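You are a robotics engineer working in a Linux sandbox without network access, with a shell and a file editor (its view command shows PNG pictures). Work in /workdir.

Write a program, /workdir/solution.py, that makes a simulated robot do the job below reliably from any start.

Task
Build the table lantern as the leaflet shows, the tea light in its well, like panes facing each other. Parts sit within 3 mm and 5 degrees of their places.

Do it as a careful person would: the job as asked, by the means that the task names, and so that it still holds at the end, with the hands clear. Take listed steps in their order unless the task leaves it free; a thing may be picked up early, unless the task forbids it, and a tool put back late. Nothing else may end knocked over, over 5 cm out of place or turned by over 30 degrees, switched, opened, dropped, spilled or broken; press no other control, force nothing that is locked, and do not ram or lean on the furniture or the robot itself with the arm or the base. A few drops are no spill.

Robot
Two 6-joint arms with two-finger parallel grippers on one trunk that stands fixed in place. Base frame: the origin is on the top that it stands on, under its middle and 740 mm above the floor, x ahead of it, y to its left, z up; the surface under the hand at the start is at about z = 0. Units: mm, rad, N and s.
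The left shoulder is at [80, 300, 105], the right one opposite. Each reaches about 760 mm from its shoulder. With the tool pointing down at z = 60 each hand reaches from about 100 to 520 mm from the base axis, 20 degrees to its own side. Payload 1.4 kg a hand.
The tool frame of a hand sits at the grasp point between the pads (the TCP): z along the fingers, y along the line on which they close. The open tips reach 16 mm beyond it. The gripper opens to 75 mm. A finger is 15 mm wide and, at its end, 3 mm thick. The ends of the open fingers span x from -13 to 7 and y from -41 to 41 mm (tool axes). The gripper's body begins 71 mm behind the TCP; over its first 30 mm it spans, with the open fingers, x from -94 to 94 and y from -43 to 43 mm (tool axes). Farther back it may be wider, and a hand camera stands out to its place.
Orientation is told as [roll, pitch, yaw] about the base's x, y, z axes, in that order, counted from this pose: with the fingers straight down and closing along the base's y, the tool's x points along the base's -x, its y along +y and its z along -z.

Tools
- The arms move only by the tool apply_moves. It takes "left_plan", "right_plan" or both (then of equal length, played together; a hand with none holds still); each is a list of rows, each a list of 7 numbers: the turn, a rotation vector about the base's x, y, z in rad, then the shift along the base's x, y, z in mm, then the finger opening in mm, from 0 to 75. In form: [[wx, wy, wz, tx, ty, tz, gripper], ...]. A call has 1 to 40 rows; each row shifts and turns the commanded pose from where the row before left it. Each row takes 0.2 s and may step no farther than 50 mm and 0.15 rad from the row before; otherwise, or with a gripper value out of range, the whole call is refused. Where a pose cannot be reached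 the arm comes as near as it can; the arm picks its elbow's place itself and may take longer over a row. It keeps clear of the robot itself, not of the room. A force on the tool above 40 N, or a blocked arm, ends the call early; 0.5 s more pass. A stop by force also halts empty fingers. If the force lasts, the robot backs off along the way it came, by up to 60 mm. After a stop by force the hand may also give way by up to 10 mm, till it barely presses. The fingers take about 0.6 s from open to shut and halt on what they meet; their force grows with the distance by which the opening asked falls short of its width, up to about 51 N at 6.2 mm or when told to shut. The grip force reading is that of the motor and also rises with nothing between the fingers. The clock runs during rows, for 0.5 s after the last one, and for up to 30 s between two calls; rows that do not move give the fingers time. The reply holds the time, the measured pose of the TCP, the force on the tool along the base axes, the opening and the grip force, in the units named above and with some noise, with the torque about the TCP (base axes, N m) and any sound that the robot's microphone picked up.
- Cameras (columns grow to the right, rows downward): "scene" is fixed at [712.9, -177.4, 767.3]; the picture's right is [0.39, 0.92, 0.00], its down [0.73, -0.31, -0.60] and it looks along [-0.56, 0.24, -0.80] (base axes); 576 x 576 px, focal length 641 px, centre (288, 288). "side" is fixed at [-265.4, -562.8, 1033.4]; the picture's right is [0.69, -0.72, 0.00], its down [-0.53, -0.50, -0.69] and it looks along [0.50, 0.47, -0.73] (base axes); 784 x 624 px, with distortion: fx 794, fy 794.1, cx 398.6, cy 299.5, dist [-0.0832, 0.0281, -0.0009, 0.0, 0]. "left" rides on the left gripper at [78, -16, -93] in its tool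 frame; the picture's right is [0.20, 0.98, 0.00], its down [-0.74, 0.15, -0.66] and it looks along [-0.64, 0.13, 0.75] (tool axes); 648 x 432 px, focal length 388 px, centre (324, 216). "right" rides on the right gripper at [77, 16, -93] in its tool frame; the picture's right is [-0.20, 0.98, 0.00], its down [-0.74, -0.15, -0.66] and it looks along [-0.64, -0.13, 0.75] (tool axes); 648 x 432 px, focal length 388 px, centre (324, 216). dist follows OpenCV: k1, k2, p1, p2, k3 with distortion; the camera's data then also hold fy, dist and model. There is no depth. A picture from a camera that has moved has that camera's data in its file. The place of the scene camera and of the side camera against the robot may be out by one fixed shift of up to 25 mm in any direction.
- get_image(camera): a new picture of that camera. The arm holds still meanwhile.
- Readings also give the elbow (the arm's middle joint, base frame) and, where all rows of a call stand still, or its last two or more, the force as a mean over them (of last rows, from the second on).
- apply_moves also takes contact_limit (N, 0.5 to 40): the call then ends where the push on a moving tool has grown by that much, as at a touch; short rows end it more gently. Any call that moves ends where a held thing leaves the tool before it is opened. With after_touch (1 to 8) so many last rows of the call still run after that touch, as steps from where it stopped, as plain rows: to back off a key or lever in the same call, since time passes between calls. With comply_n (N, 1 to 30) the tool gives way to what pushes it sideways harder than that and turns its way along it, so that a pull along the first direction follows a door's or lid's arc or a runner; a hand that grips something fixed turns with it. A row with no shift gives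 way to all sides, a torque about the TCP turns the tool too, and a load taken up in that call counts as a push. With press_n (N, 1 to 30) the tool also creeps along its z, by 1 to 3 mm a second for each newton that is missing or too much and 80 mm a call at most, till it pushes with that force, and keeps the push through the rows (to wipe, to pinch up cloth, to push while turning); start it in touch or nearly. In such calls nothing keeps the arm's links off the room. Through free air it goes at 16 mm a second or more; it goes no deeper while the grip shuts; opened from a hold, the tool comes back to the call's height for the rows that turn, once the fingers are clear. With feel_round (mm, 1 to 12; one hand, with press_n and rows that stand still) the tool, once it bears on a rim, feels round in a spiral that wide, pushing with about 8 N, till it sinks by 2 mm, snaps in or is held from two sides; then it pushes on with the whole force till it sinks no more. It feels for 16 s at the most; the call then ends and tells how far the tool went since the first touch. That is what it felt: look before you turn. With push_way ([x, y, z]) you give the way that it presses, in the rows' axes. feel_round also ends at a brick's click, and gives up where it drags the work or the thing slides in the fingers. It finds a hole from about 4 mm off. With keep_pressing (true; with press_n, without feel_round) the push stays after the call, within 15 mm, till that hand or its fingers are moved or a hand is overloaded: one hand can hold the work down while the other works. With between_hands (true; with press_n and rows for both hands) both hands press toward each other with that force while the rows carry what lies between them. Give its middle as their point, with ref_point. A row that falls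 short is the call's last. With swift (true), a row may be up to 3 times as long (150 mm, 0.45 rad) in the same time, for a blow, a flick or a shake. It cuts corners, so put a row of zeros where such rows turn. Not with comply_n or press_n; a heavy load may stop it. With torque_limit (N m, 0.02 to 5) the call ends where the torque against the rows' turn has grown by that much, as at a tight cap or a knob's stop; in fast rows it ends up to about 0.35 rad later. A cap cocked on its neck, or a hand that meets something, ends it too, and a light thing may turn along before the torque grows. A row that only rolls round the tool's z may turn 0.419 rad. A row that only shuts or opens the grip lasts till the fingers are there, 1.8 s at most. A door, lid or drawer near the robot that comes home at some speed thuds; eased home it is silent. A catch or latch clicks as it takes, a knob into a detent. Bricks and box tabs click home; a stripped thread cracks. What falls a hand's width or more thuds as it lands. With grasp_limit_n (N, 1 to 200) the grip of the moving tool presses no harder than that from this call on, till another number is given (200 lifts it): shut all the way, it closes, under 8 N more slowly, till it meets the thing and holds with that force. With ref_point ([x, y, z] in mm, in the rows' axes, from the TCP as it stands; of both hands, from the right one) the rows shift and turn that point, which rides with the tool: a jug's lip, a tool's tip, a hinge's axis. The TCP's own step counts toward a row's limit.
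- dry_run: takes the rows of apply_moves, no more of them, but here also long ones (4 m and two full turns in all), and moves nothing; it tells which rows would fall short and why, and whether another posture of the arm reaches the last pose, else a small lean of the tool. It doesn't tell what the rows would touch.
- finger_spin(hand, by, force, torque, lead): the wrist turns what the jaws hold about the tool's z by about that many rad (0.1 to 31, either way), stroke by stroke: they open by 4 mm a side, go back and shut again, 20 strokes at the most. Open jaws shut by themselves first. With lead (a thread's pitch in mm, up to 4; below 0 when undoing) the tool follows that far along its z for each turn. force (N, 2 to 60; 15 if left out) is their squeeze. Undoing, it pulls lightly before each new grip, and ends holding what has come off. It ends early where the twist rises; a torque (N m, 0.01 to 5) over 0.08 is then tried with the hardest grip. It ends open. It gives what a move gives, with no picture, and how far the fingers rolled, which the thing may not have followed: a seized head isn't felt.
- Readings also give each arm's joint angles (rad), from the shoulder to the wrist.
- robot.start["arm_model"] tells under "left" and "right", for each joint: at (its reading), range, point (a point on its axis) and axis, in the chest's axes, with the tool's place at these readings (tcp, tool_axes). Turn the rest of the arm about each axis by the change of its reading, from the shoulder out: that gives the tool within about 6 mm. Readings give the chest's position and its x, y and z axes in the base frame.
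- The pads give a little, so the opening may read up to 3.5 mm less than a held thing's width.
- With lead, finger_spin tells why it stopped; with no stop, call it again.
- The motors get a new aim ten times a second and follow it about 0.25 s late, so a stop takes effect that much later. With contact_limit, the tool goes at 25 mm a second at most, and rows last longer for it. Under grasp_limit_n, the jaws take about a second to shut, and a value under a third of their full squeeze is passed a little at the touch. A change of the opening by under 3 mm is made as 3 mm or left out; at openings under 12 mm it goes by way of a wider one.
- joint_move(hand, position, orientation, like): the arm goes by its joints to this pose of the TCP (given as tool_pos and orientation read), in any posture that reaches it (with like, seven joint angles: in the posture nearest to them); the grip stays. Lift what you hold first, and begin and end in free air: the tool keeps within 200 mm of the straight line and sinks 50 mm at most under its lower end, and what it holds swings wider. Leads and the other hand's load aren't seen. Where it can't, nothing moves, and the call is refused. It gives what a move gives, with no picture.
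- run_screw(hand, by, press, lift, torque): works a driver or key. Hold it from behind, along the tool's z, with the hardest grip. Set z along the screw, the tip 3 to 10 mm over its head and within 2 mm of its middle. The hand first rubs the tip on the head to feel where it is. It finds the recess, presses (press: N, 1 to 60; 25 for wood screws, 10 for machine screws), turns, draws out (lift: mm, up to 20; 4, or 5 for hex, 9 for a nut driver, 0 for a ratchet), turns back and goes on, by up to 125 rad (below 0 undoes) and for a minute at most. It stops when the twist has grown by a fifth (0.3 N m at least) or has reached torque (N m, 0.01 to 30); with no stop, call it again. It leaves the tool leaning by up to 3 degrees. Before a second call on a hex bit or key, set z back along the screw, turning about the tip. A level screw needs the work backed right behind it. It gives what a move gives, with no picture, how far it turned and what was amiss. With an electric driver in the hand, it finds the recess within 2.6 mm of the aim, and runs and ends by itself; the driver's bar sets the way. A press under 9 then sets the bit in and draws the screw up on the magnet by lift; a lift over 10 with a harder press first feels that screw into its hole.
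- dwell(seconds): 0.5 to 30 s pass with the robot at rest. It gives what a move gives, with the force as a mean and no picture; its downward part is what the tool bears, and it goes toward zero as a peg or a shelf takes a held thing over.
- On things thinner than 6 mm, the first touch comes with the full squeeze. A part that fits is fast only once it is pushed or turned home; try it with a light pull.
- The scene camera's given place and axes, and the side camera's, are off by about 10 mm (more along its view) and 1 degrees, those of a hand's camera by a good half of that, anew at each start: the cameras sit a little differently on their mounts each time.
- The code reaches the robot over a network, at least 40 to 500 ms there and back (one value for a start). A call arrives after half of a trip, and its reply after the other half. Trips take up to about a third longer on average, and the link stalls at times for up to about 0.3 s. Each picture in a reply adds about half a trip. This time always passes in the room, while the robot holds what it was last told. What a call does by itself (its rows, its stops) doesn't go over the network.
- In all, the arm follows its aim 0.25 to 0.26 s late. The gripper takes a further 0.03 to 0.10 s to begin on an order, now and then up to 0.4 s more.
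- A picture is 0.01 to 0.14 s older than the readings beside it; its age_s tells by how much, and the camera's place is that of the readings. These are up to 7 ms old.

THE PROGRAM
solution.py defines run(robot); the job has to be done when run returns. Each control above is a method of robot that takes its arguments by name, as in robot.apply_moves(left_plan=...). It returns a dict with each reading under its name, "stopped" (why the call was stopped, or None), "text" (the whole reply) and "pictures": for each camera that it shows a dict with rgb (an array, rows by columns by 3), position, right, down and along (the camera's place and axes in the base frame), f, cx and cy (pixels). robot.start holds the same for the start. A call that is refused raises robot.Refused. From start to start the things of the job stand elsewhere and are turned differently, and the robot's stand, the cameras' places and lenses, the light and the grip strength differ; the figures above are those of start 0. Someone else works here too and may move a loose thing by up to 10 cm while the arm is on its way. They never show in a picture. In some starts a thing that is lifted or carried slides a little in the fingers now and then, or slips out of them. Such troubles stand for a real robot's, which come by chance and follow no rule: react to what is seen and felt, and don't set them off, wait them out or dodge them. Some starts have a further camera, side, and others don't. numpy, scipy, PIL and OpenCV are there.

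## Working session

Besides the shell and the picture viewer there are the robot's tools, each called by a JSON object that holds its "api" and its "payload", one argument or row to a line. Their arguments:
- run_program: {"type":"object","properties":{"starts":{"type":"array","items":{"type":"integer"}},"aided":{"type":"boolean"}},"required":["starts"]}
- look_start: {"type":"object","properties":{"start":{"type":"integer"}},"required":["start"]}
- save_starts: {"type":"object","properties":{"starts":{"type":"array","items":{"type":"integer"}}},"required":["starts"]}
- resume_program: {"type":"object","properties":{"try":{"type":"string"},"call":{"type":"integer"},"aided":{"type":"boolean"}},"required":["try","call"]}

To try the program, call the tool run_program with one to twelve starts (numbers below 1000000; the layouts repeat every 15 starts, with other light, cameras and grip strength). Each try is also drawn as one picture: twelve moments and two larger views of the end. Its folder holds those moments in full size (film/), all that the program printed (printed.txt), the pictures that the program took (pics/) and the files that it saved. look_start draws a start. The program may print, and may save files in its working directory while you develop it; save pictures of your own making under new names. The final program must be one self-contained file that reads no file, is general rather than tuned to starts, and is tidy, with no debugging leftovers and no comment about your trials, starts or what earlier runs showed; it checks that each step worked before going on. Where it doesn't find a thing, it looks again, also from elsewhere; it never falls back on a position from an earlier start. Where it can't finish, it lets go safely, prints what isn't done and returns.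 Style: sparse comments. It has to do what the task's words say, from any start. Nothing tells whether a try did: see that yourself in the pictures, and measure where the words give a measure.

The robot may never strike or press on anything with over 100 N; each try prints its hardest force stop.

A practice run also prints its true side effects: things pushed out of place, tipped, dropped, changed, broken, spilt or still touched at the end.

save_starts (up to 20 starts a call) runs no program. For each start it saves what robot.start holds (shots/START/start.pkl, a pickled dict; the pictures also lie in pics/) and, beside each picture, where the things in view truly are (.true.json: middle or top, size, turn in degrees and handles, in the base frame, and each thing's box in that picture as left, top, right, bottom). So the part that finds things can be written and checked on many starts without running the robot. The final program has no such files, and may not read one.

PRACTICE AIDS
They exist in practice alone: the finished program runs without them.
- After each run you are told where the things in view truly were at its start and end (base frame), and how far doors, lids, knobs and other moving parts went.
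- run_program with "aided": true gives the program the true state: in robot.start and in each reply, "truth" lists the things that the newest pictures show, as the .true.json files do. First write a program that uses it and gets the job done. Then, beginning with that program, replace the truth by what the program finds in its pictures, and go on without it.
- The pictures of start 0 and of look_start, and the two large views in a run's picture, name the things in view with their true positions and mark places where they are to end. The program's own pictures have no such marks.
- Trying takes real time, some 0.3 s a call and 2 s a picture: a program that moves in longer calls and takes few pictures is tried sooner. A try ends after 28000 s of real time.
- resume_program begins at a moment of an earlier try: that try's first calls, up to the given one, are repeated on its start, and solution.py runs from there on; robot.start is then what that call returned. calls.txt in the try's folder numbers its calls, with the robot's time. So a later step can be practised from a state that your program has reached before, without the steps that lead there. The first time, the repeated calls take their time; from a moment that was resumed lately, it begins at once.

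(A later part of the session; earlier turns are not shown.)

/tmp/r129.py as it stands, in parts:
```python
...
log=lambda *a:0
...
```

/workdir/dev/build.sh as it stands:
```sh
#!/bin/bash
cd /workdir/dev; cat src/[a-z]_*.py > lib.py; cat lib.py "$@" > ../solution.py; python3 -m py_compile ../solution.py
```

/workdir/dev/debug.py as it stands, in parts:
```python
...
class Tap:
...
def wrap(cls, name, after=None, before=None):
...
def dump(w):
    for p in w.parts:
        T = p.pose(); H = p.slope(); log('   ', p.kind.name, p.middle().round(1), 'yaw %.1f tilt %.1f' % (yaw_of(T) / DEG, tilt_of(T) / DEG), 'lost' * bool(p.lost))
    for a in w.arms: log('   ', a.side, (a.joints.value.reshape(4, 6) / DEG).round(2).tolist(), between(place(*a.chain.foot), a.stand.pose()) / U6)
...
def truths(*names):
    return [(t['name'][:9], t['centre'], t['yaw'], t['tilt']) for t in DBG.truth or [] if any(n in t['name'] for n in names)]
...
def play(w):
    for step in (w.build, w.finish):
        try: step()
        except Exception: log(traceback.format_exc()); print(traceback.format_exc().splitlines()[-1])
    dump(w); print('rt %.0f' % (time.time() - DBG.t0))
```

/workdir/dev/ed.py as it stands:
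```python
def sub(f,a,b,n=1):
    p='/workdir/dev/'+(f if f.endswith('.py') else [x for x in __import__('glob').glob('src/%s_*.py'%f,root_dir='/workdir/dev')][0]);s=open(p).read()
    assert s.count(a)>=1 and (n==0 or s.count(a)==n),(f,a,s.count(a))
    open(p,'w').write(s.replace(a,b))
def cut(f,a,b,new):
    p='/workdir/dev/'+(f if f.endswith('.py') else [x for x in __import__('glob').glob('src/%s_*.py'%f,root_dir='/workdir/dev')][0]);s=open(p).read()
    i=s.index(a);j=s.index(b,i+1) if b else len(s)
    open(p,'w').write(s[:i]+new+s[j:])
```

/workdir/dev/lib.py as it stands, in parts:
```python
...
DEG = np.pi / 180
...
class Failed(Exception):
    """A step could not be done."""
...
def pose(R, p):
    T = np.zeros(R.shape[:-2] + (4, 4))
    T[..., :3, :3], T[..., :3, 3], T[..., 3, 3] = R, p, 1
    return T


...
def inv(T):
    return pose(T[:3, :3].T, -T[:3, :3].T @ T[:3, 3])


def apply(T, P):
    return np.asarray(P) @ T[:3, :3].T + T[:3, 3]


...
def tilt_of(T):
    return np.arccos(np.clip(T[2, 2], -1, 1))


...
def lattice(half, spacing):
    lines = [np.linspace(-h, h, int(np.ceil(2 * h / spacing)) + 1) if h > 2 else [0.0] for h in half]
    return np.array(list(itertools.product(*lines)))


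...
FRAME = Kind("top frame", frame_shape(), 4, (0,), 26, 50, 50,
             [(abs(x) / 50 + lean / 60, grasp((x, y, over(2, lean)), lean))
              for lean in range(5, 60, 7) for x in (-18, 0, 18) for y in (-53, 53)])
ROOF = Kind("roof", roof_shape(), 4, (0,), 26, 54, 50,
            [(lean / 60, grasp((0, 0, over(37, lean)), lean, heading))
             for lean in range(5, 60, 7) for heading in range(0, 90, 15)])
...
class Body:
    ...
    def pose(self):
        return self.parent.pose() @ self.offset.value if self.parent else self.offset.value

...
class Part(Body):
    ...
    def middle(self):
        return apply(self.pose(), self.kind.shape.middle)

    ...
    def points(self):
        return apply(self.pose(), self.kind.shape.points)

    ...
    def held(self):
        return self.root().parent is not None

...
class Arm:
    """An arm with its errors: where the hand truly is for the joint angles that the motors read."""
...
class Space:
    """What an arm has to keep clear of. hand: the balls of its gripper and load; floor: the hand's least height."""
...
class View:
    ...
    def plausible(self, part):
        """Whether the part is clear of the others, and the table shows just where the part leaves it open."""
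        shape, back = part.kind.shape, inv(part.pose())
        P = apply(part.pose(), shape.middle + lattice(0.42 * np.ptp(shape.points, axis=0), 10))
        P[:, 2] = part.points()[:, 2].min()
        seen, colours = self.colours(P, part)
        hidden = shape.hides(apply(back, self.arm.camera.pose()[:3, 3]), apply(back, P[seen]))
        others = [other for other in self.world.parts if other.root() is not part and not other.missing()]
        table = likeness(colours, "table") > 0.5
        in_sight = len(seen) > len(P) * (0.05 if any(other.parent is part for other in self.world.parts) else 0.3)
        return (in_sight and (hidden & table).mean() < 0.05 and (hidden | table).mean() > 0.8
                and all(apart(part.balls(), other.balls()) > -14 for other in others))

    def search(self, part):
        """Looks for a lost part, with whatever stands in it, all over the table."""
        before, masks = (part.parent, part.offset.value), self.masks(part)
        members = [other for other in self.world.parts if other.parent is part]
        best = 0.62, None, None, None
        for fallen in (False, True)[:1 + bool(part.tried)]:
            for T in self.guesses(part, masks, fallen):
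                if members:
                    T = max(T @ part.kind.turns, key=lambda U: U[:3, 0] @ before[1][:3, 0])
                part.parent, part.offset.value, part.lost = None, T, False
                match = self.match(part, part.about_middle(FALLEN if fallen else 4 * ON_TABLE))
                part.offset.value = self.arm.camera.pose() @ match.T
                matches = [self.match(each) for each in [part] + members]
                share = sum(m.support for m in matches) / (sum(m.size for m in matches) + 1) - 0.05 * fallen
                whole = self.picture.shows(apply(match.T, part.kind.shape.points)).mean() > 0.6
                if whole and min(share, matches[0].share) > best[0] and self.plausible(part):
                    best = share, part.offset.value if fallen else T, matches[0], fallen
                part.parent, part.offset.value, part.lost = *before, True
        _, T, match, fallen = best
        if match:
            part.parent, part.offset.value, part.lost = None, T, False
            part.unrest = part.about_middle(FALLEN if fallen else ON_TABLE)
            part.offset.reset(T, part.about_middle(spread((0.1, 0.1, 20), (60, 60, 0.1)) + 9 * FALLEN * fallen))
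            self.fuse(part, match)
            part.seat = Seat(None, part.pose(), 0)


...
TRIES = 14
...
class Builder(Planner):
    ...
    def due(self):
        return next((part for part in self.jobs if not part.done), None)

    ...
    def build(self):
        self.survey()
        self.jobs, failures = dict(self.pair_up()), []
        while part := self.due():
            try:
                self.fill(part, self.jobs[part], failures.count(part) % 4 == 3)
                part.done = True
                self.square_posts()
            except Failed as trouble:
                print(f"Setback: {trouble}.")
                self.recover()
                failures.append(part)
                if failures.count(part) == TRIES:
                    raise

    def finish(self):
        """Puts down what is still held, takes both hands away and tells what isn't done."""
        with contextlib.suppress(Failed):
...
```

```bash
cd /workdir/dev; cat > /tmp/e.py <<'E'
from ed import *
sub('h','''        """Whether the part is clear of the others, and the table shows just where the part leaves it open."""
        shape, back = part.kind.shape, inv(part.pose())
        P = apply(part.pose(), shape.middle + lattice(0.42 * np.ptp(shape.points, axis=0), 10))
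        P[:, 2] = part.points()[:, 2].min()
''','''        """Whether the part sinks into nothing, and the table shows just where the part leaves it open."""
        shape, back, lowest = part.kind.shape, inv(part.pose()), part.points()[:, 2].min()
        P = apply(part.pose(), shape.middle + lattice(0.42 * np.ptp(shape.points, axis=0), 10))
        P[:, 2] = lowest
''')
sub('h','''        return (in_sight and (hidden''','''        return (in_sight and lowest > -10 and (hidden''')
sub('h','''        best = 0.62, None, None, None
''','''        best = 0.0, None, None, None
''')
sub('h','''                if whole and min(share, matches[0].share) > best[0] and self.plausible(part):
                    best = share, part''','''                score = sum(m.support - (0.55 + 0.05 * fallen) * m.size for m in matches)
                if whole and min(share, matches[0].share) > 0.62 and score > best[0] and self.plausible(part):
                    best = score, part''')
sub('k','''                if failures.count(part) == TRIES:
                    raise
''','''                if failures.count(part) == TRIES:
                    raise
                # A part that keeps failing may not lie as it seemed to.
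                part.lost |= failures.count(part) % 2 == 0 and not part.held()
''')
E
PYTHONPATH=. python3 /tmp/e.py; cat > p9.py <<'E'
def inject(w, robot, quota):
    rng = np.random.default_rng(int(abs(sum(robot.start['left_force'] + robot.start['right_tool_pos'])) * 1000))
    send, travel, on = Arm.send, Space.travel, []
    def trav(s, *a):
        on.append(1)
        try: return travel(s, *a)
        finally: on.pop()
    def drop(arm, aims, **o):
        p = w.due()
        if on and p and quota.get(p.kind, 0) > 0 and p.parent is arm.hand and len(aims) > 11:
            quota[p.kind] -= 1; ap = arm.robot.apply_moves; row = rng.integers(4, min(len(aims) - 3, 20))
            class R:
                Refused = robot.Refused
                def apply_moves(s, **k):
                    for r in k[arm.side + '_plan'][row:]: r[6] = p.kind.width + 10.
                    return ap(**k)
            tap, arm.robot = arm.robot, R()
            try: send(arm, aims[:row + 3])
            finally: arm.robot = tap
            send(arm, aims[row + 2:row + 3].repeat(2, 0)); log('DROPPED', p.kind.name, row, p.middle().round())
            raise Failed('dropped')
        send(arm, aims, **o)
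    Arm.send, Space.travel = drop, trav
    wrap(Planner, 'choose', None, lambda w, p, s: log('POSE', p.kind.name, p.middle().round(), 'tilt %.0f' % (tilt_of(p.pose()) / DEG), 'TRUE', truths(p.kind.name[-4:])) if p.tried else 0)
    global print; import builtins
    pr, said = builtins.print, {('Setback: dropped.',)}
    def print(*a, **k):
        if k: return pr(*a, **k)
        if a not in said: said.add(a); pr(*a)
def run(robot):
    pickle.dump(robot.start, open('start.pkl', 'wb'))
    global TRIES; TRIES = 8
    w = Builder(Tap(robot)); inject(w, robot, {FRAME: 2, ROOF: 2}); play(w)
E
./build.sh debug.py p9.py; python3 /tmp/r129.py 2>&1 | grep -v cand | tail -12
```

```text
False [ 224. -193.   28.] 0.3095379967819525 [] right
False [ 221. -190.   28.] 0.09204065994750213 [] right
False [ 221. -190.   28.] 0.09204470455027132 [] right
False [ 221. -190.   28.] 0.09223978611266423 [] right
False [ 221. -190.   28.] 0.09186939003567272 [] right
False [ 221. -190.   28.] 0.09196648269252694 [] right
False [ 221. -190.   28.] 0.09219105089599383 [] right
False [ 221. -190.   28.] 0.09176421050414539 [] right
False [ 221. -190.   28.] 0.09190522158494598 [] right
False [ 221. -190.   28.] 0.09205720818675797 [] right
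False [ 221. -190.   28.] 0.09203242452176325 [] right
False [ 221. -190.   28.] 0.09226654762665797 [] right
```

{"api": "run_program", "payload": {
  "starts": [128],
  "aided": true
}}

```text
start 128: the program ran to its end; ended at 599 s after 474 calls; force stops 0; side effects: none; picture: runs/052_start128/film.png
truly, at the start (base frame, mm): lantern base middle [356.0, -6.0, 10.0], turned -102.0 degrees; grooved post middle [350.0, 223.0, 77.0], turned -98.0 degrees; grooved post middle [341.0, 159.0, 77.0], turned -98.0 degrees; grooved post middle [404.0, 150.0, 77.0], turned -98.0 degrees; grooved post middle [413.0, 214.0, 77.0], turned -98.0 degrees; star pane middle [370.0, -149.0, 64.0], turned -3.0 degrees; heart pane middle [367.0, -194.0, 64.0], turned -2.0 degrees; star pane middle [365.0, -239.0, 64.0], turned -2.0 degrees; heart pane middle [363.0, -284.0, 64.0], turned -2.0 degrees; battery tea light middle [176.0, -10.0, 19.0], turned -68.0 degrees; top frame middle [141.0, 132.0, 8.0], turned -113.0 degrees; lantern roof middle [157.0, -147.0, 28.0], turned -92.0 degrees; pane holder middle [366.0, -216.0, 12.0], turned -92.0 degrees; post holder middle [377.0, 186.0, 11.0], turned -98.0 degrees; leaflet middle [582.0, 29.0, 133.0], turned -83.0 degrees
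truly, at the end (base frame, mm): lantern base middle [356.0, -6.0, 10.0], turned -102.0 degrees; grooved post middle [396.0, -67.0, 75.0], turned -102.0 degrees; grooved post middle [417.0, 34.0, 75.0], turned -101.0 degrees; grooved post middle [316.0, 56.0, 75.0], turned -101.0 degrees; grooved post middle [294.0, -46.0, 75.0], turned 168.0 degrees; star pane middle [345.0, -56.0, 74.0], turned -12.0 degrees; heart pane middle [306.0, 4.0, 74.0], turned 78.0 degrees; star pane middle [367.0, 45.0, 74.0], turned -12.0 degrees; heart pane middle [407.0, -17.0, 74.0], turned 78.0 degrees; battery tea light middle [356.0, -6.0, 34.0], turned -138.0 degrees; top frame middle [254.0, 117.0, 21.0], turned -156.0 degrees; lantern roof middle [157.0, -147.0, 28.0], turned -92.0 degrees; pane holder middle [366.0, -216.0, 12.0], turned -92.0 degrees; post holder middle [377.0, 187.0, 11.0], turned -98.0 degrees
Setback: something isn't where it was.
Setback: no hold takes the top frame to its seat.
<run_path>.Failed: no hold takes the top frame to its seat
Not in place: top frame, roof
rt 714
```

```bash
cd /workdir; ls; ls runs | tail -20; cd dev; ls; cat build.sh; cat p9.py; wc -l src/*
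```

```text
__pycache__
dev
pics
runs
shots
solution.py
start0
049_start121
049_start122
049_start123
049_start124
049_start125
049_start126
050_start127
050_start128
050_start129
050_start130
050_start131
050_start132
050_start133
050_start134
050_start135
050_start136
050_start137
050_start138
051_start129
052_start128
att.py
build.sh
common.py
debug.py
dv.py
ed.py
ev.sh
feas.py
final_045.py
final_050.py
fing.pkl
fing.py
kin.py
lg.sh
lib.py
m1.pkl
m1.py
m2.py
m3.py
m4.py
m5.py
meas.py
mont.py
off.py
p1.py
p2.py
p3.py
p4.py
p5.py
p6.py
p7.py
p8.py
p9.py
parts0.py
plan0.py
probe_lib.py
res.sh
src
src_033
src_034b
src_037
src_045
src_049
src_grid
steps.py
t1.py
t2.py
tri.py
v.png
#!/bin/bash
cd /workdir/dev; cat src/[a-z]_*.py > lib.py; cat lib.py "$@" > ../solution.py; python3 -m py_compile ../solution.py
def inject(w, robot, quota):
    rng = np.random.default_rng(int(abs(sum(robot.start['left_force'] + robot.start['right_tool_pos'])) * 1000))
    send, travel, on = Arm.send, Space.travel, []
    def trav(s, *a):
        on.append(1)
        try: return travel(s, *a)
        finally: on.pop()
    def drop(arm, aims, **o):
        p = w.due()
        if on and p and quota.get(p.kind, 0) > 0 and p.parent is arm.hand and len(aims) > 11:
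            quota[p.kind] -= 1; ap = arm.robot.apply_moves; row = rng.integers(4, min(len(aims) - 3, 20))
            class R:
                Refused = robot.Refused
                def apply_moves(s, **k):
                    for r in k[arm.side + '_plan'][row:]: r[6] = p.kind.width + 10.
                    return ap(**k)
            tap, arm.robot = arm.robot, R()
            try: send(arm, aims[:row + 3])
            finally: arm.robot = tap
            send(arm, aims[row + 2:row + 3].repeat(2, 0)); log('DROPPED', p.kind.name, row, p.middle().round())
            raise Failed('dropped')
        send(arm, aims, **o)
    Arm.send, Space.travel = drop, trav
    wrap(Planner, 'choose', None, lambda w, p, s: log('POSE', p.kind.name, p.middle().round(), 'tilt %.0f' % (tilt_of(p.pose()) / DEG), 'TRUE', truths(p.kind.name[-4:])) if p.tried else 0)
    global print; import builtins
    pr, said = builtins.print, {('Setback: dropped.',)}
    def print(*a, **k):
        if k: return pr(*a, **k)
        if a not in said: said.add(a); pr(*a)
def run(robot):
    pickle.dump(robot.start, open('start.pkl', 'wb'))
    global TRIES; TRIES = 8
    w = Builder(Tap(robot)); inject(w, robot, {FRAME: 2, ROOF: 2}); play(w)
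  104 src/a_geom.py
   94 src/b_shape.py
  215 src/c_parts.py
  230 src/d_match.py
  156 src/e_belief.py
  229 src/f_arm.py
   98 src/g_space.py
  188 src/h_view.py
  167 src/i_world.py
   86 src/j_build.py
  305 src/k_build.py
    7 src/l_run.py
 1879 total
```

```bash
cd /workdir; ls runs/052_start128 | head -30; grep -n "DROPPED" runs/052_start128/log.txt; tail -60 runs/052_start128/log.txt | cut -c1-220
```

```text
calls.txt
dump.zip
film
film.png
log.txt
pics
printed.txt
solution.py
start.pkl
states.zip
502:[456 565s] DROPPED top frame 10 [298.  81. 185.]
[470 592s] travel left [142. 126. 213.] q [-0.75 -0.53  1.66  1.67  0.17 -1.29] lead [-0.  0. -7.  3. -0.  9.] rt 1.0 dt 2.1
[471 592s] look left top fr 0.95/101; base 0.94/15; post h 0.87/23; pane h 0.97/7; post 0.80/31; post 0.76/9; post 0.74/6; post 0.87/14; heart  0.88/24; heart  0.88/29 
[471 592s] POSE top frame [250. 119.  18.] tilt 172 TRUE [('top frame', [254.0, 117.0, 21.0], -156.0, 9)]
[471 592s]   FAILED in choose no hold takes the top frame to its seat
[471 592s] RECOVER top frame   [('top frame', [254.0, 117.0, 21.0], -156.0, 9)]
[471 592s] POSE top frame [250. 119.  18.] tilt 172 TRUE [('top frame', [254.0, 117.0, 21.0], -156.0, 9)]
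[471 592s]   FAILED in choose no hold takes the top frame to its seat
[471 592s] RECOVER top frame   [('top frame', [254.0, 117.0, 21.0], -156.0, 9)]
[471 592s] travel right [ 350. -420.  241.] q [-0.42  0.03  1.07  1.58 -0.02 -0.02] lead [  1. -10.   7.  -3.   9.  10.] rt 0.0 dt 0.0
[472 594s] travel left [142. 132. 221.] q [-0.68 -0.56  1.68  1.67  0.23 -1.28] lead [ 4. -5.  4. -2.  7.  2.] rt 1.0 dt 1.7
[473 594s] look left top fr 0.95/97; base 0.92/14; post h 0.82/22; pane h 0.97/8; post 0.80/31; post 0.79/9; post 0.87/19; heart  0.88/23; heart  0.87/28; star p 0.83/6; !post 0.42/12 
[473 594s] POSE top frame [250. 119.  18.] tilt 172 TRUE [('top frame', [254.0, 117.0, 21.0], -156.0, 9)]
[473 594s]   FAILED in choose no hold takes the top frame to its seat
[473 594s] RECOVER top frame   [('top frame', [254.0, 117.0, 21.0], -156.0, 9)]
[473 594s] POSE top frame [250. 119.  18.] tilt 172 TRUE [('top frame', [254.0, 117.0, 21.0], -156.0, 9)]
[473 594s]   FAILED in choose no hold takes the top frame to its seat
[473 594s] RECOVER top frame   [('top frame', [254.0, 117.0, 21.0], -156.0, 9)]
[473 594s] Traceback (most recent call last):
  File "solution.py", line 1993, in play
    try: step()
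         ~~~~^^
  File "solution.py", line 1846, in build
    self.fill(part, self.jobs[part], failures.count(part) % 4 == 3)
    ~~~~~~~~~^^^^^^^^^^^^^^^^^^^^^^^^^^^^^^^^^^^^^^^^^^^^^^^^^^^^^^
  File "solution.py", line 1910, in f
    try: r = g(self, *a, **k)
             ~^^^^^^^^^^^^^^^
  File "solution.py", line 1798, in fill
    arm, grip = self.choose(part, seat)
                ~~~~~~~~~~~^^^^^^^^^^^^
  File "solution.py", line 1910, in f
    try: r = g(self, *a, **k)
             ~^^^^^^^^^^^^^^^
  File "solution.py", line 1910, in f
    try: r = g(self, *a, **k)
             ~^^^^^^^^^^^^^^^
  File "solution.py", line 1527, in choose
    raise Failed(f"no hold takes the {kind.name} to its seat")
<run_path>.Failed: no hold takes the top frame to its seat

[474 599s] travel left [348. 419. 238.] q [ 0.39  0.08  1.03  1.65  0.01 -0.07] lead [ 2.  6. -6. -5. -5.  4.] rt 3.0 dt 5.1
[474 599s] travel right [ 350. -420.  241.] q [-0.42  0.03  1.07  1.58 -0.02 -0.02] lead [  1. -10.   7.  -3.   9.  10.] rt 0.0 dt 0.0
[474 599s] travel left [348. 419. 238.] q [ 0.39  0.08  1.03  1.65  0.01 -0.07] lead [ 2.  6. -6. -5. -5.  4.] rt 0.0 dt 0.0
[474 599s] travel right [ 350. -420.  241.] q [-0.42  0.03  1.07  1.58 -0.02 -0.02] lead [  1. -10.   7.  -3.   9.  10.] rt 0.0 dt 0.0
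[474 599s]     top frame [250.4 118.9  18.3] yaw 24.2 tilt 171.6 
[474 599s]     roof [ 152.6 -144.4   27.8] yaw 88.0 tilt 0.4 
[474 599s]     base [351.9  -3.3   8.9] yaw 168.1 tilt 0.4 
[474 599s]     post holder [372.1 187.8   9.5] yaw -8.1 tilt 0.4 
[474 599s]     pane holder [ 361.7 -213.9   11.2] yaw -2.5 tilt 0.4 
[474 599s]     tea light [352.3  -3.7  32. ] yaw -177.0 tilt 0.8 
[474 599s]     post [290.5 -43.   73.2] yaw -102.2 tilt 0.5 
[474 599s]     post [392.3 -64.4  72.2] yaw -11.2 tilt 0.4 
[474 599s]     post [413.8  36.8  72.1] yaw -11.4 tilt 0.4 
[474 599s]     post [312.   58.3  72.7] yaw -10.4 tilt 0.4 
[474 599s]     heart pane [403.  -14.1  71.7] yaw 78.4 tilt 0.5 
[474 599s]     star pane [362.5  47.2  71.6] yaw -12.3 tilt 0.5 
[474 599s]     heart pane [302.5   6.3  72. ] yaw 77.5 tilt 0.9 
[474 599s]     star pane [341.3 -53.   71.6] yaw -11.8 tilt 0.5 
[474 599s]     left [[-0.12, 0.13, 0.53, -1.52, -1.42, 3.18], [0.07, 0.04, -0.19, -0.27, -0.3, 0.0], [0.0, 0.23, 0.19, 1.61, 0.0, 0.0], [0.15, 0.04, 0.03, 0.01, 0.02, 0.04]] [-0.31 -0.45 -0.17 -6.5  -2.62 -1.29]
[474 599s]     right [[0.13, 0.18, 0.29, 2.66, 0.8, 0.37], [-0.01, -0.08, -0.04, 0.05, -0.28, 0.04], [0.0, 0.29, 0.41, 1.96, 0.0, 0.0], [0.17, 0.03, -0.0, -0.01, 0.1, 0.04]] [-0.43 -0.52  0.09  9.42  2.79 -2.72]
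```

```bash
cd /workdir/dev; cat src/a_geom.py src/b_shape.py src/c_parts.py
```

```text
"""Builds the table lantern: tea light, four posts, star panes, heart panes, top frame, roof.

The hand cameras match 3D edge models of the parts. One Kalman filter holds the poses of all parts
and the errors of both arms, and every part is steered into its seat from that estimate.
"""
import contextlib
import functools
import itertools

import cv2
import numpy as np
from scipy.linalg import block_diag
from scipy.spatial import ConvexHull
from scipy.spatial.distance import cdist
from scipy.spatial.transform import Rotation

HANDS = ("left", "right")
JOINTS = [0, 1, 3, 4, 5, 6]
DOWN = np.diag([-1.0, 1.0, -1.0])
DEG = np.pi / 180
RNG = np.random.default_rng(0)
norm = np.linalg.norm


class Failed(Exception):
    """A step could not be done."""


class BadHold(Failed):
    """The part has to be put down and taken anew."""


# ---------------------------------------------------------------- poses

def rot(v):
    return Rotation.from_rotvec(v).as_matrix()


def rotvec(R):
    return Rotation.from_matrix(R).as_rotvec()


def pose(R, p):
    T = np.zeros(R.shape[:-2] + (4, 4))
    T[..., :3, :3], T[..., :3, 3], T[..., 3, 3] = R, p, 1
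    return T


def place(x=0.0, y=0.0, z=0.0, yaw=0.0):
    return pose(rot([0, 0, yaw]), [x, y, z])


def inv(T):
    return pose(T[:3, :3].T, -T[:3, :3].T @ T[:3, 3])


def apply(T, P):
    return np.asarray(P) @ T[:3, :3].T + T[:3, 3]


def nudge(v):
    """Pose of a small motion [rotation vector, shift]."""
    return pose(rot(v[:3]), v[3:])


def between(A, B):
    """Motion from A to B in A's axes."""
    D = inv(A) @ B
    return np.r_[rotvec(D[:3, :3]), D[:3, 3]]


def distance(A, B):
    """How far two poses are apart, a turn counted by the way of a point 150 mm out."""
    way = between(A, B)
    return max(norm(way[3:]), 150 * norm(way[:3]))


def adjoint(T):
    R = T[:3, :3]
    return np.block([[R, np.zeros((3, 3))], [np.cross(T[:3, 3], R.T).T, R]])


def tilt_of(T):
    return np.arccos(np.clip(T[2, 2], -1, 1))


def tool_axes(heading, lean, roll=0.0):
    return Rotation.from_euler("ZYZ", np.stack([heading, -lean, roll], -1)).as_matrix() @ DOWN


def spread(turn, shift):
    """Covariance of a pose from standard deviations in degrees and mm."""
    return np.diag(np.r_[np.ones(3) * turn * DEG, np.ones(3) * shift] ** 2)


def in_axes(cov, T):
    """The covariance of a motion, as it acts on something that rides at T."""
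    return adjoint(inv(T)) @ cov @ adjoint(inv(T)).T


def ramp(x, low, high):
    return np.clip((x - low) / (high - low), 0, 1)


# ---------------------------------------------------------------- shapes

CREASE, RIM, OUTLINE, PRINT = range(4)
STUFFS = ["wood", "birch", "yellow", "red", "blue", "white", "dark"]
LOAD_BALL = 10.0
UP = np.array([0.0, 0.0, 1.0])
CORNERS = np.array([[1.0, 1.0], [-1.0, 1.0], [-1.0, -1.0], [1.0, -1.0]])


class Shape:
    """Convex solids that hide things, and edges to match. A RIM has a dark hollow beside its first face."""

    def __init__(self, stuff):
        self.stuff = stuff
        self.solids, self.edges = [], []

    def solid(self, points):
        points = np.asarray(points, float)
        planes = np.unique(ConvexHull(points).equations.round(5), axis=0)
        middle = (points.min(0) + points.max(0)) / 2
        self.solids.append((planes, middle, norm(points - middle, axis=1).max(), points))

    def edge(self, a, b, first, second, kind=CREASE, stuff=None):
        """Seen from outside, the first face lies to the left of the way from a to b."""
        self.edges.append(np.r_[a, b, first, second, kind, STUFFS.index(stuff or self.stuff)])

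    def loft(self, rings, solid=True, stuff=None, foot=True):
        """A body through counter-clockwise rings, given from the bottom up."""
        rings = np.array(rings)
        ahead = np.roll(rings, -1, 1)
        sides = np.cross((ahead - rings)[:-1], rings[1:] - rings[:-1])
        sides /= norm(sides, axis=2, keepdims=True)
        caps = np.tile(UP, (1, rings.shape[1], 1))
        faces = np.concatenate([-caps, sides, caps])
        for k, i in np.ndindex(rings.shape[:2]):
            lines = [(rings[k, i], ahead[k, i], faces[k + 1, i], faces[k, i])] if k or foot else []
            if k < len(sides):
                lines.append((rings[k, i], rings[k + 1, i], sides[k, i - 1], sides[k, i]))
            for a, b, first, second in lines:
                self.edge(a, b, first, second, OUTLINE if first @ second > 0.8 else CREASE, stuff)
        if solid:
            self.solid(rings.reshape(-1, 3))

    def hollow(self, outline, kind=RIM, up=1):
        for a, b in zip(outline, np.roll(outline, -1, 0)):
            wall = np.cross(UP, b - a) / norm(b - a)
            self.edge(*((b, a) if up > 0 else (a, b)), UP * up, wall, kind)

    def done(self, blocks=None):
        """Adds boxes to keep clear of, and balls that stand for the shape while it is carried."""
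        self.edges = np.array(self.edges)
        self.points = np.vstack([s[3] for s in self.solids])
        self.corners = self.points[ConvexHull(self.points).vertices]
        self.middle = (self.points.min(0) + self.points.max(0)) / 2
        blocks = [np.array(b, float) for b in blocks or [s[3] for s in self.solids]]
        self.boxes = [((b.min(0) + b.max(0)) / 2, np.ptp(b, axis=0) / 2) for b in blocks]
        centres = np.vstack([middle + lattice(np.maximum(half - 7, 0), 19) for middle, half in self.boxes])
        self.balls = np.c_[centres, np.full(len(centres), LOAD_BALL)]
        return self

    def hides(self, eye, P, grow=0.0):
        """Which points lie behind this shape as seen from the eye, all in the shape's axes."""
        hidden = np.zeros(len(P), bool)
        rays = P - eye
        length = (rays * rays).sum(1)
        for planes, middle, radius, _ in self.solids:
            t = np.clip(rays @ (middle - eye) / length, 0, 1)
            near = np.flatnonzero(~hidden & (norm(eye + rays * t[:, None] - middle, axis=1) < radius + 2 * abs(grow)))
            if len(near):
                rate = rays[near] @ planes[:, :3].T
                rate[np.abs(rate) < 1e-9] = 1e-9
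                t = (grow - planes[:, :3] @ eye - planes[:, 3]) / rate
                hidden[near] = np.where(rate < 0, t, 0).max(1, initial=0) < np.where(rate > 0, t, 1).min(1, initial=1)
        return hidden


def lattice(half, spacing):
    lines = [np.linspace(-h, h, int(np.ceil(2 * h / spacing)) + 1) if h > 2 else [0.0] for h in half]
    return np.array(list(itertools.product(*lines)))


def square(half, z, at=(0, 0), radius=0.0):
    xy = CORNERS * (np.asarray(half) - radius)
    if radius:
        turns = (np.arange(4)[:, None] + np.linspace(0, 1, 4)) * np.pi / 2
        xy = (xy[:, None] + radius * np.stack([np.cos(turns), np.sin(turns)], -1)).reshape(-1, 2)
    return np.c_[xy + at, np.full(len(xy), z)]


def circle(radius, z, count=24):
    turns = np.arange(count) * 2 * np.pi / count
    return np.c_[radius * np.cos(turns), radius * np.sin(turns), np.full(count, z)]


# ---------------------------------------------------------------- the kit, in mm

PITCH = 52.0
BASE_TOP = 20.0
WELL_DEPTH = 4.0
POST_LENGTH = 132.0
TENON = 11.0
SHOULDER = BASE_TOP + POST_LENGTH - 2 * TENON
FRAME_HEIGHT = 16.0
PLUG = 8.0


def slab(half, low, high):
    return [square(half, z, radius=4) for z in (low, high)]


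def base_shape():
    shape = Shape("wood")
    shape.loft(slab(66, 2.2, BASE_TOP))
    for corner in CORNERS:
        shape.hollow(square(5.25, BASE_TOP, corner * PITCH))
    shape.hollow(circle(19.8, BASE_TOP))
    return shape.done()


def holder_shape(half, height):
    shape = Shape("wood")
    shape.loft(slab(half, 2.1, height))
    return shape.done()


def frame_shape():
    shape = Shape("birch")
    outside = slab(66, 0, FRAME_HEIGHT)
    shape.loft(outside, solid=False)
    for z, up in ((0, -1), (FRAME_HEIGHT, 1)):
        shape.hollow(square(40, z), CREASE, up)
        for corner in CORNERS:
            shape.hollow(square(5.5, z, corner * PITCH), RIM, up)
    for k in range(4):
        bar = np.vstack([np.roll(outside[0], -4 * k - 1, 0)[:6], np.roll(square(40, 0), -k, 0)[:2]])
        shape.solid(np.vstack([bar, bar + UP * FRAME_HEIGHT]))
    return shape.done()


def post_shape():
    """A square core with pointed ends and four ribs; the grooves between them flare at both ends."""
    shape = Shape("birch")
    low, high, groove = TENON, POST_LENGTH - TENON, 1.82
    shape.loft([square(3, 0), square(5, 3), square(5, POST_LENGTH - 3), square(3, POST_LENGTH)])
    levels = (low, 3.5), (low + 3, groove), (high - 3, groove), (high, 3.5)
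    rib = [(x, y, z) for z, side in levels for x in (side, 9) for y in (side, 9)]
    X, Y = np.eye(3)[:2]
    lines = [((9, 9, low), (9, 9, high), X, Y, CREASE),
             ((9, groove, high - 3), (9, groove, low + 3), X, -Y, RIM),
             ((groove, 9, low + 3), (groove, 9, high - 3), Y, -X, RIM),
             ((9, 3.5, low), (9, 9, low), X, -UP, CREASE), ((9, 9, low), (3.5, 9, low), Y, -UP, CREASE),
             ((9, 3.5, high), (9, 9, high), UP, X, CREASE), ((9, 9, high), (3.5, 9, high), UP, Y, CREASE)]
    for k in range(4):
        T = place(yaw=k * np.pi / 2)
        shape.solid(apply(T, rib))
        for *vectors, kind in lines:
            shape.edge(*apply(T, vectors), kind)
    return shape.done([[(-9, -9, low), (9, 9, high)], [(-5, -5, 0), (5, 5, POST_LENGTH)]])


def pane_shape(stuff, figure):
    shape = Shape(stuff)
    shape.loft([square((46, 1.5), 0), square((46, 1.5), 108)])
    for side in (-1, 1):
        outline = np.c_[figure[:, 0] * side, np.full(len(figure), 1.5 * side), figure[:, 1]]
        for a, b in zip(outline, np.roll(outline, -1, 0)):
            shape.edge(a, b, [0, side, 0], [0, side, 0], PRINT)
    return shape.done()


def star_figure():
    turns, radii = np.pi / 2 + np.arange(10) * np.pi / 5, np.tile([34.0, 14.3], 5)
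    return np.c_[radii * np.cos(turns), 56.4 + radii * np.sin(turns)]


def heart_figure():
    turns = np.linspace(-32, 151, 10) * DEG
    lobe = np.c_[14.85 + 17 * np.cos(turns), 66.6 + 17 * np.sin(turns)]
    return np.vstack([[0, 25.0], lobe, lobe[-2::-1] * [-1, 1]])


def light_shape():
    shape = Shape("white")
    shape.loft([circle(19, 0.3), circle(19, 16.5)])
    shape.loft([circle(r, z, 12) for r, z in ((3.3, 18), (4.6, 23), (3.5, 30), (1, 36))], stuff="yellow", foot=False)
    return shape.done()


def roof_shape():
    shape = Shape("blue")
    shape.loft([square(60, PLUG), square(60, 12.2), square(14, 32.2)])
    shape.loft([circle(r, z, 20) for r, z in ((11, 32.2), (13, 38.5), (13, 54), (11.5, 56))], stuff="wood")
    shape.solid(np.vstack([square(37, 0), square(39, PLUG)]))
    return shape.done()


PAD = np.array([-2.0, 0.0, 10.0])


def grasp(point, lean, heading=0.0):
    """The tool's pose that puts the pads at a point of a part; angles in degrees."""
    R = tool_axes(heading * DEG, lean * DEG)
    return pose(R, point - R @ PAD)


def over(height, lean):
    """The height of the pads when the fingertips end at the given one."""
    return height + 6 * np.cos(lean * DEG) + 8 * abs(np.sin(lean * DEG))


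class Kind:
    """A sort of part: how it looks, how it may lie on the table and how it is held.

    turns: how many turns about its z look alike; rests: the angles by which it may lie tipped;
    grasps: pairs of a cost and a tool pose; ends: 2 if it is the same upside down.
    """

    def __init__(self, name, shape, turns, rests=(0,), width=0, opening=0, force=0, grasps=(), ends=1):
        self.name, self.shape, self.rests = name, shape, np.array(rests) * DEG
        self.width, self.opening, self.force = width, opening, force
        flips = place(), nudge(np.r_[np.pi, 0, 0, 2 * shape.middle])
        self.turns = np.array([place(yaw=2 * np.pi * k / turns) @ flip for flip in flips[:ends] for k in range(turns)])
        self.costs, self.grasps = np.array([g[0] for g in grasps]), np.array([g[1] for g in grasps])

    def lying(self, ways):
        """Poses for rows of: yaw, tip and spin, the place of the middle, and the height of the lowest point."""
        R = Rotation.from_euler("ZXZ", ways[:, :3]).as_matrix()
        lowest = (R[:, 2] @ self.shape.points.T).min(1)
        return pose(R, ways[:, 3:] - np.c_[R[:, :2] @ self.shape.middle, lowest])

    def fills(self, gap):
        return max(self.width - 4.5, 0.3 * self.width) < gap < self.width + 3

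    def is_firm(self, hold):
        return 0 < apply(hold, PAD)[2] < self.shape.points[:, 2].max() - 4


# A deep hold is the safer one, as long as the pane's corner stays clear of the gripper's body.
PANE_GRASPS = [((abs(x) + lean) / 150 + risk, grasp((x, 0, 108 - depth), lean))
               for depth, risk in ((13, 0.7), (19, 0.3), (27, 0.05), (36, 0)) for lean in range(18, 90, 6)
               for x in (-32, -18, -6, 5, 16, 27) if (46 + x) * np.sin(lean * DEG) + depth * np.cos(lean * DEG) < 75]
BASE = Kind("base", base_shape(), 4)
POST_HOLDER = Kind("post holder", holder_shape(60, 22), 4)
PANE_HOLDER = Kind("pane holder", holder_shape((60, 95), 24), 2)
LIGHT = Kind("tea light", light_shape(), 24, (0, 90), 38, 62, 20,
             [(abs(lean - 10) / 40, grasp((0, 0, over(WELL_DEPTH + 1.5, lean)), lean)) for lean in range(0, 60, 10)])
POST = Kind("post", post_shape(), 4, (90,), 18, 42, 35,
            [(abs(z - 88) / 80 + abs(lean - 25) / 50, grasp((-2.5 * (lean > 40), 0, z), lean))
             for lean in range(15, 130, 10) for z in (45, 70, 88, 104)], ends=2)
STAR = Kind("star pane", pane_shape("yellow", star_figure()), 2, (90,), 3, 26, 35, PANE_GRASPS)
HEART = Kind("heart pane", pane_shape("red", heart_figure()), 2, (90,), 3, 26, 35, PANE_GRASPS)
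FRAME = Kind("top frame", frame_shape(), 4, (0,), 26, 50, 50,
             [(abs(x) / 50 + lean / 60, grasp((x, y, over(2, lean)), lean))
              for lean in range(5, 60, 7) for x in (-18, 0, 18) for y in (-53, 53)])
ROOF = Kind("roof", roof_shape(), 4, (0,), 26, 54, 50,
            [(lean / 60, grasp((0, 0, over(37, lean)), lean, heading))
             for lean in range(5, 60, 7) for heading in range(0, 90, 15)])


# ---------------------------------------------------------------- the gripper, in tool axes

FINGER = np.array([[-48, 2.2, -31.4], [-18, 0.13, 1.53], [-5, 0.08, 15.76], [5.64, 0.11, 15.78],
                   [6, 2.82, 15.92], [6.2, 7.56, -11.46], [6.25, 23.6, -50]])


def on_finger(points, side, gap):
    return (np.asarray(points, float) + [0, gap / 2, 0]) * [1, side, 1]


def finger_outline(gap):
    shape = Shape("dark")
    for side in (-1, 1):
        line = on_finger(FINGER, side, gap)[::-side]
        for a, b in zip(line, line[1:]):
            shape.edge(a, b, [1, 0, 0], [-1, 0, 0], OUTLINE)
    shape.solid(np.vstack([square((43, 56), z, (-44, 0)) for z in (-101, -71)]))
    return shape.done()


@functools.cache
def hand_shape(gap, camera=None):
    shape = Shape("dark")
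    knuckle = [(6.2, 0.8, -11.5), (6.2, 7.6, -11.5), (-30, 0.8, -11.5), (-30, 5, -11.5)]
    tip = [(x, y, 15.9) for x in (-5, 6) for y in (0, 2.8)]
    root = [(6.3, 25, -53), (6.3, 26, -67), (6.3, 4, -67), (-10, 26, -75), (-88, 4, -75), (-88, 26, -75)]
    for side in (-1, 1):
        shape.solid(on_finger(tip + knuckle, side, gap))
        shape.solid(on_finger(root + knuckle, side, gap))
    shape.solid(np.vstack([square((44, 56 + gap / 2), z, (-43, 0)) for z in (-101, -63)]))
    if camera:
        shape.solid(np.vstack([square(36, z, (-44, 0)) for z in (-260, -101)]))
        shape.solid(np.vstack([lattice((20, 20, 20), 40) + camera, [(-20, 0, -135)]]))
    return shape.done()


@functools.cache
def hand_balls(gap, camera):
    """Balls (centre, radius) that fill the gripper and its camera."""
    balls = [(-44, 0, -125, 34), (camera[0] + 8, camera[1], camera[2] - 8, 24)]
    balls += [(x, camera[1] / 2, -122, 14) for x in (0, 25, 50)]
    for side in (-1, 1):
        for z, radius in ((14, 2.2), (9.5, 2.6), (4, 3.2), (-3, 4), (-12, 5.2), (-24, 8), (-40, 12), (-58, 16)):
            far = min(-5, -19 + 0.9 * z) + radius * 0.7
            for x in np.linspace(far, 6.5 - radius * 0.8, int((6 - far) / (2 * radius)) + 2):
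                balls.append((x, side * (gap / 2 + radius * 0.9), z, radius))
        balls += [(x, side * y, -87, 20) for x in (-15, -44, -73) for y in (14, 28 + gap / 4, 41 + gap / 2)]
    return np.array(balls, float)
```

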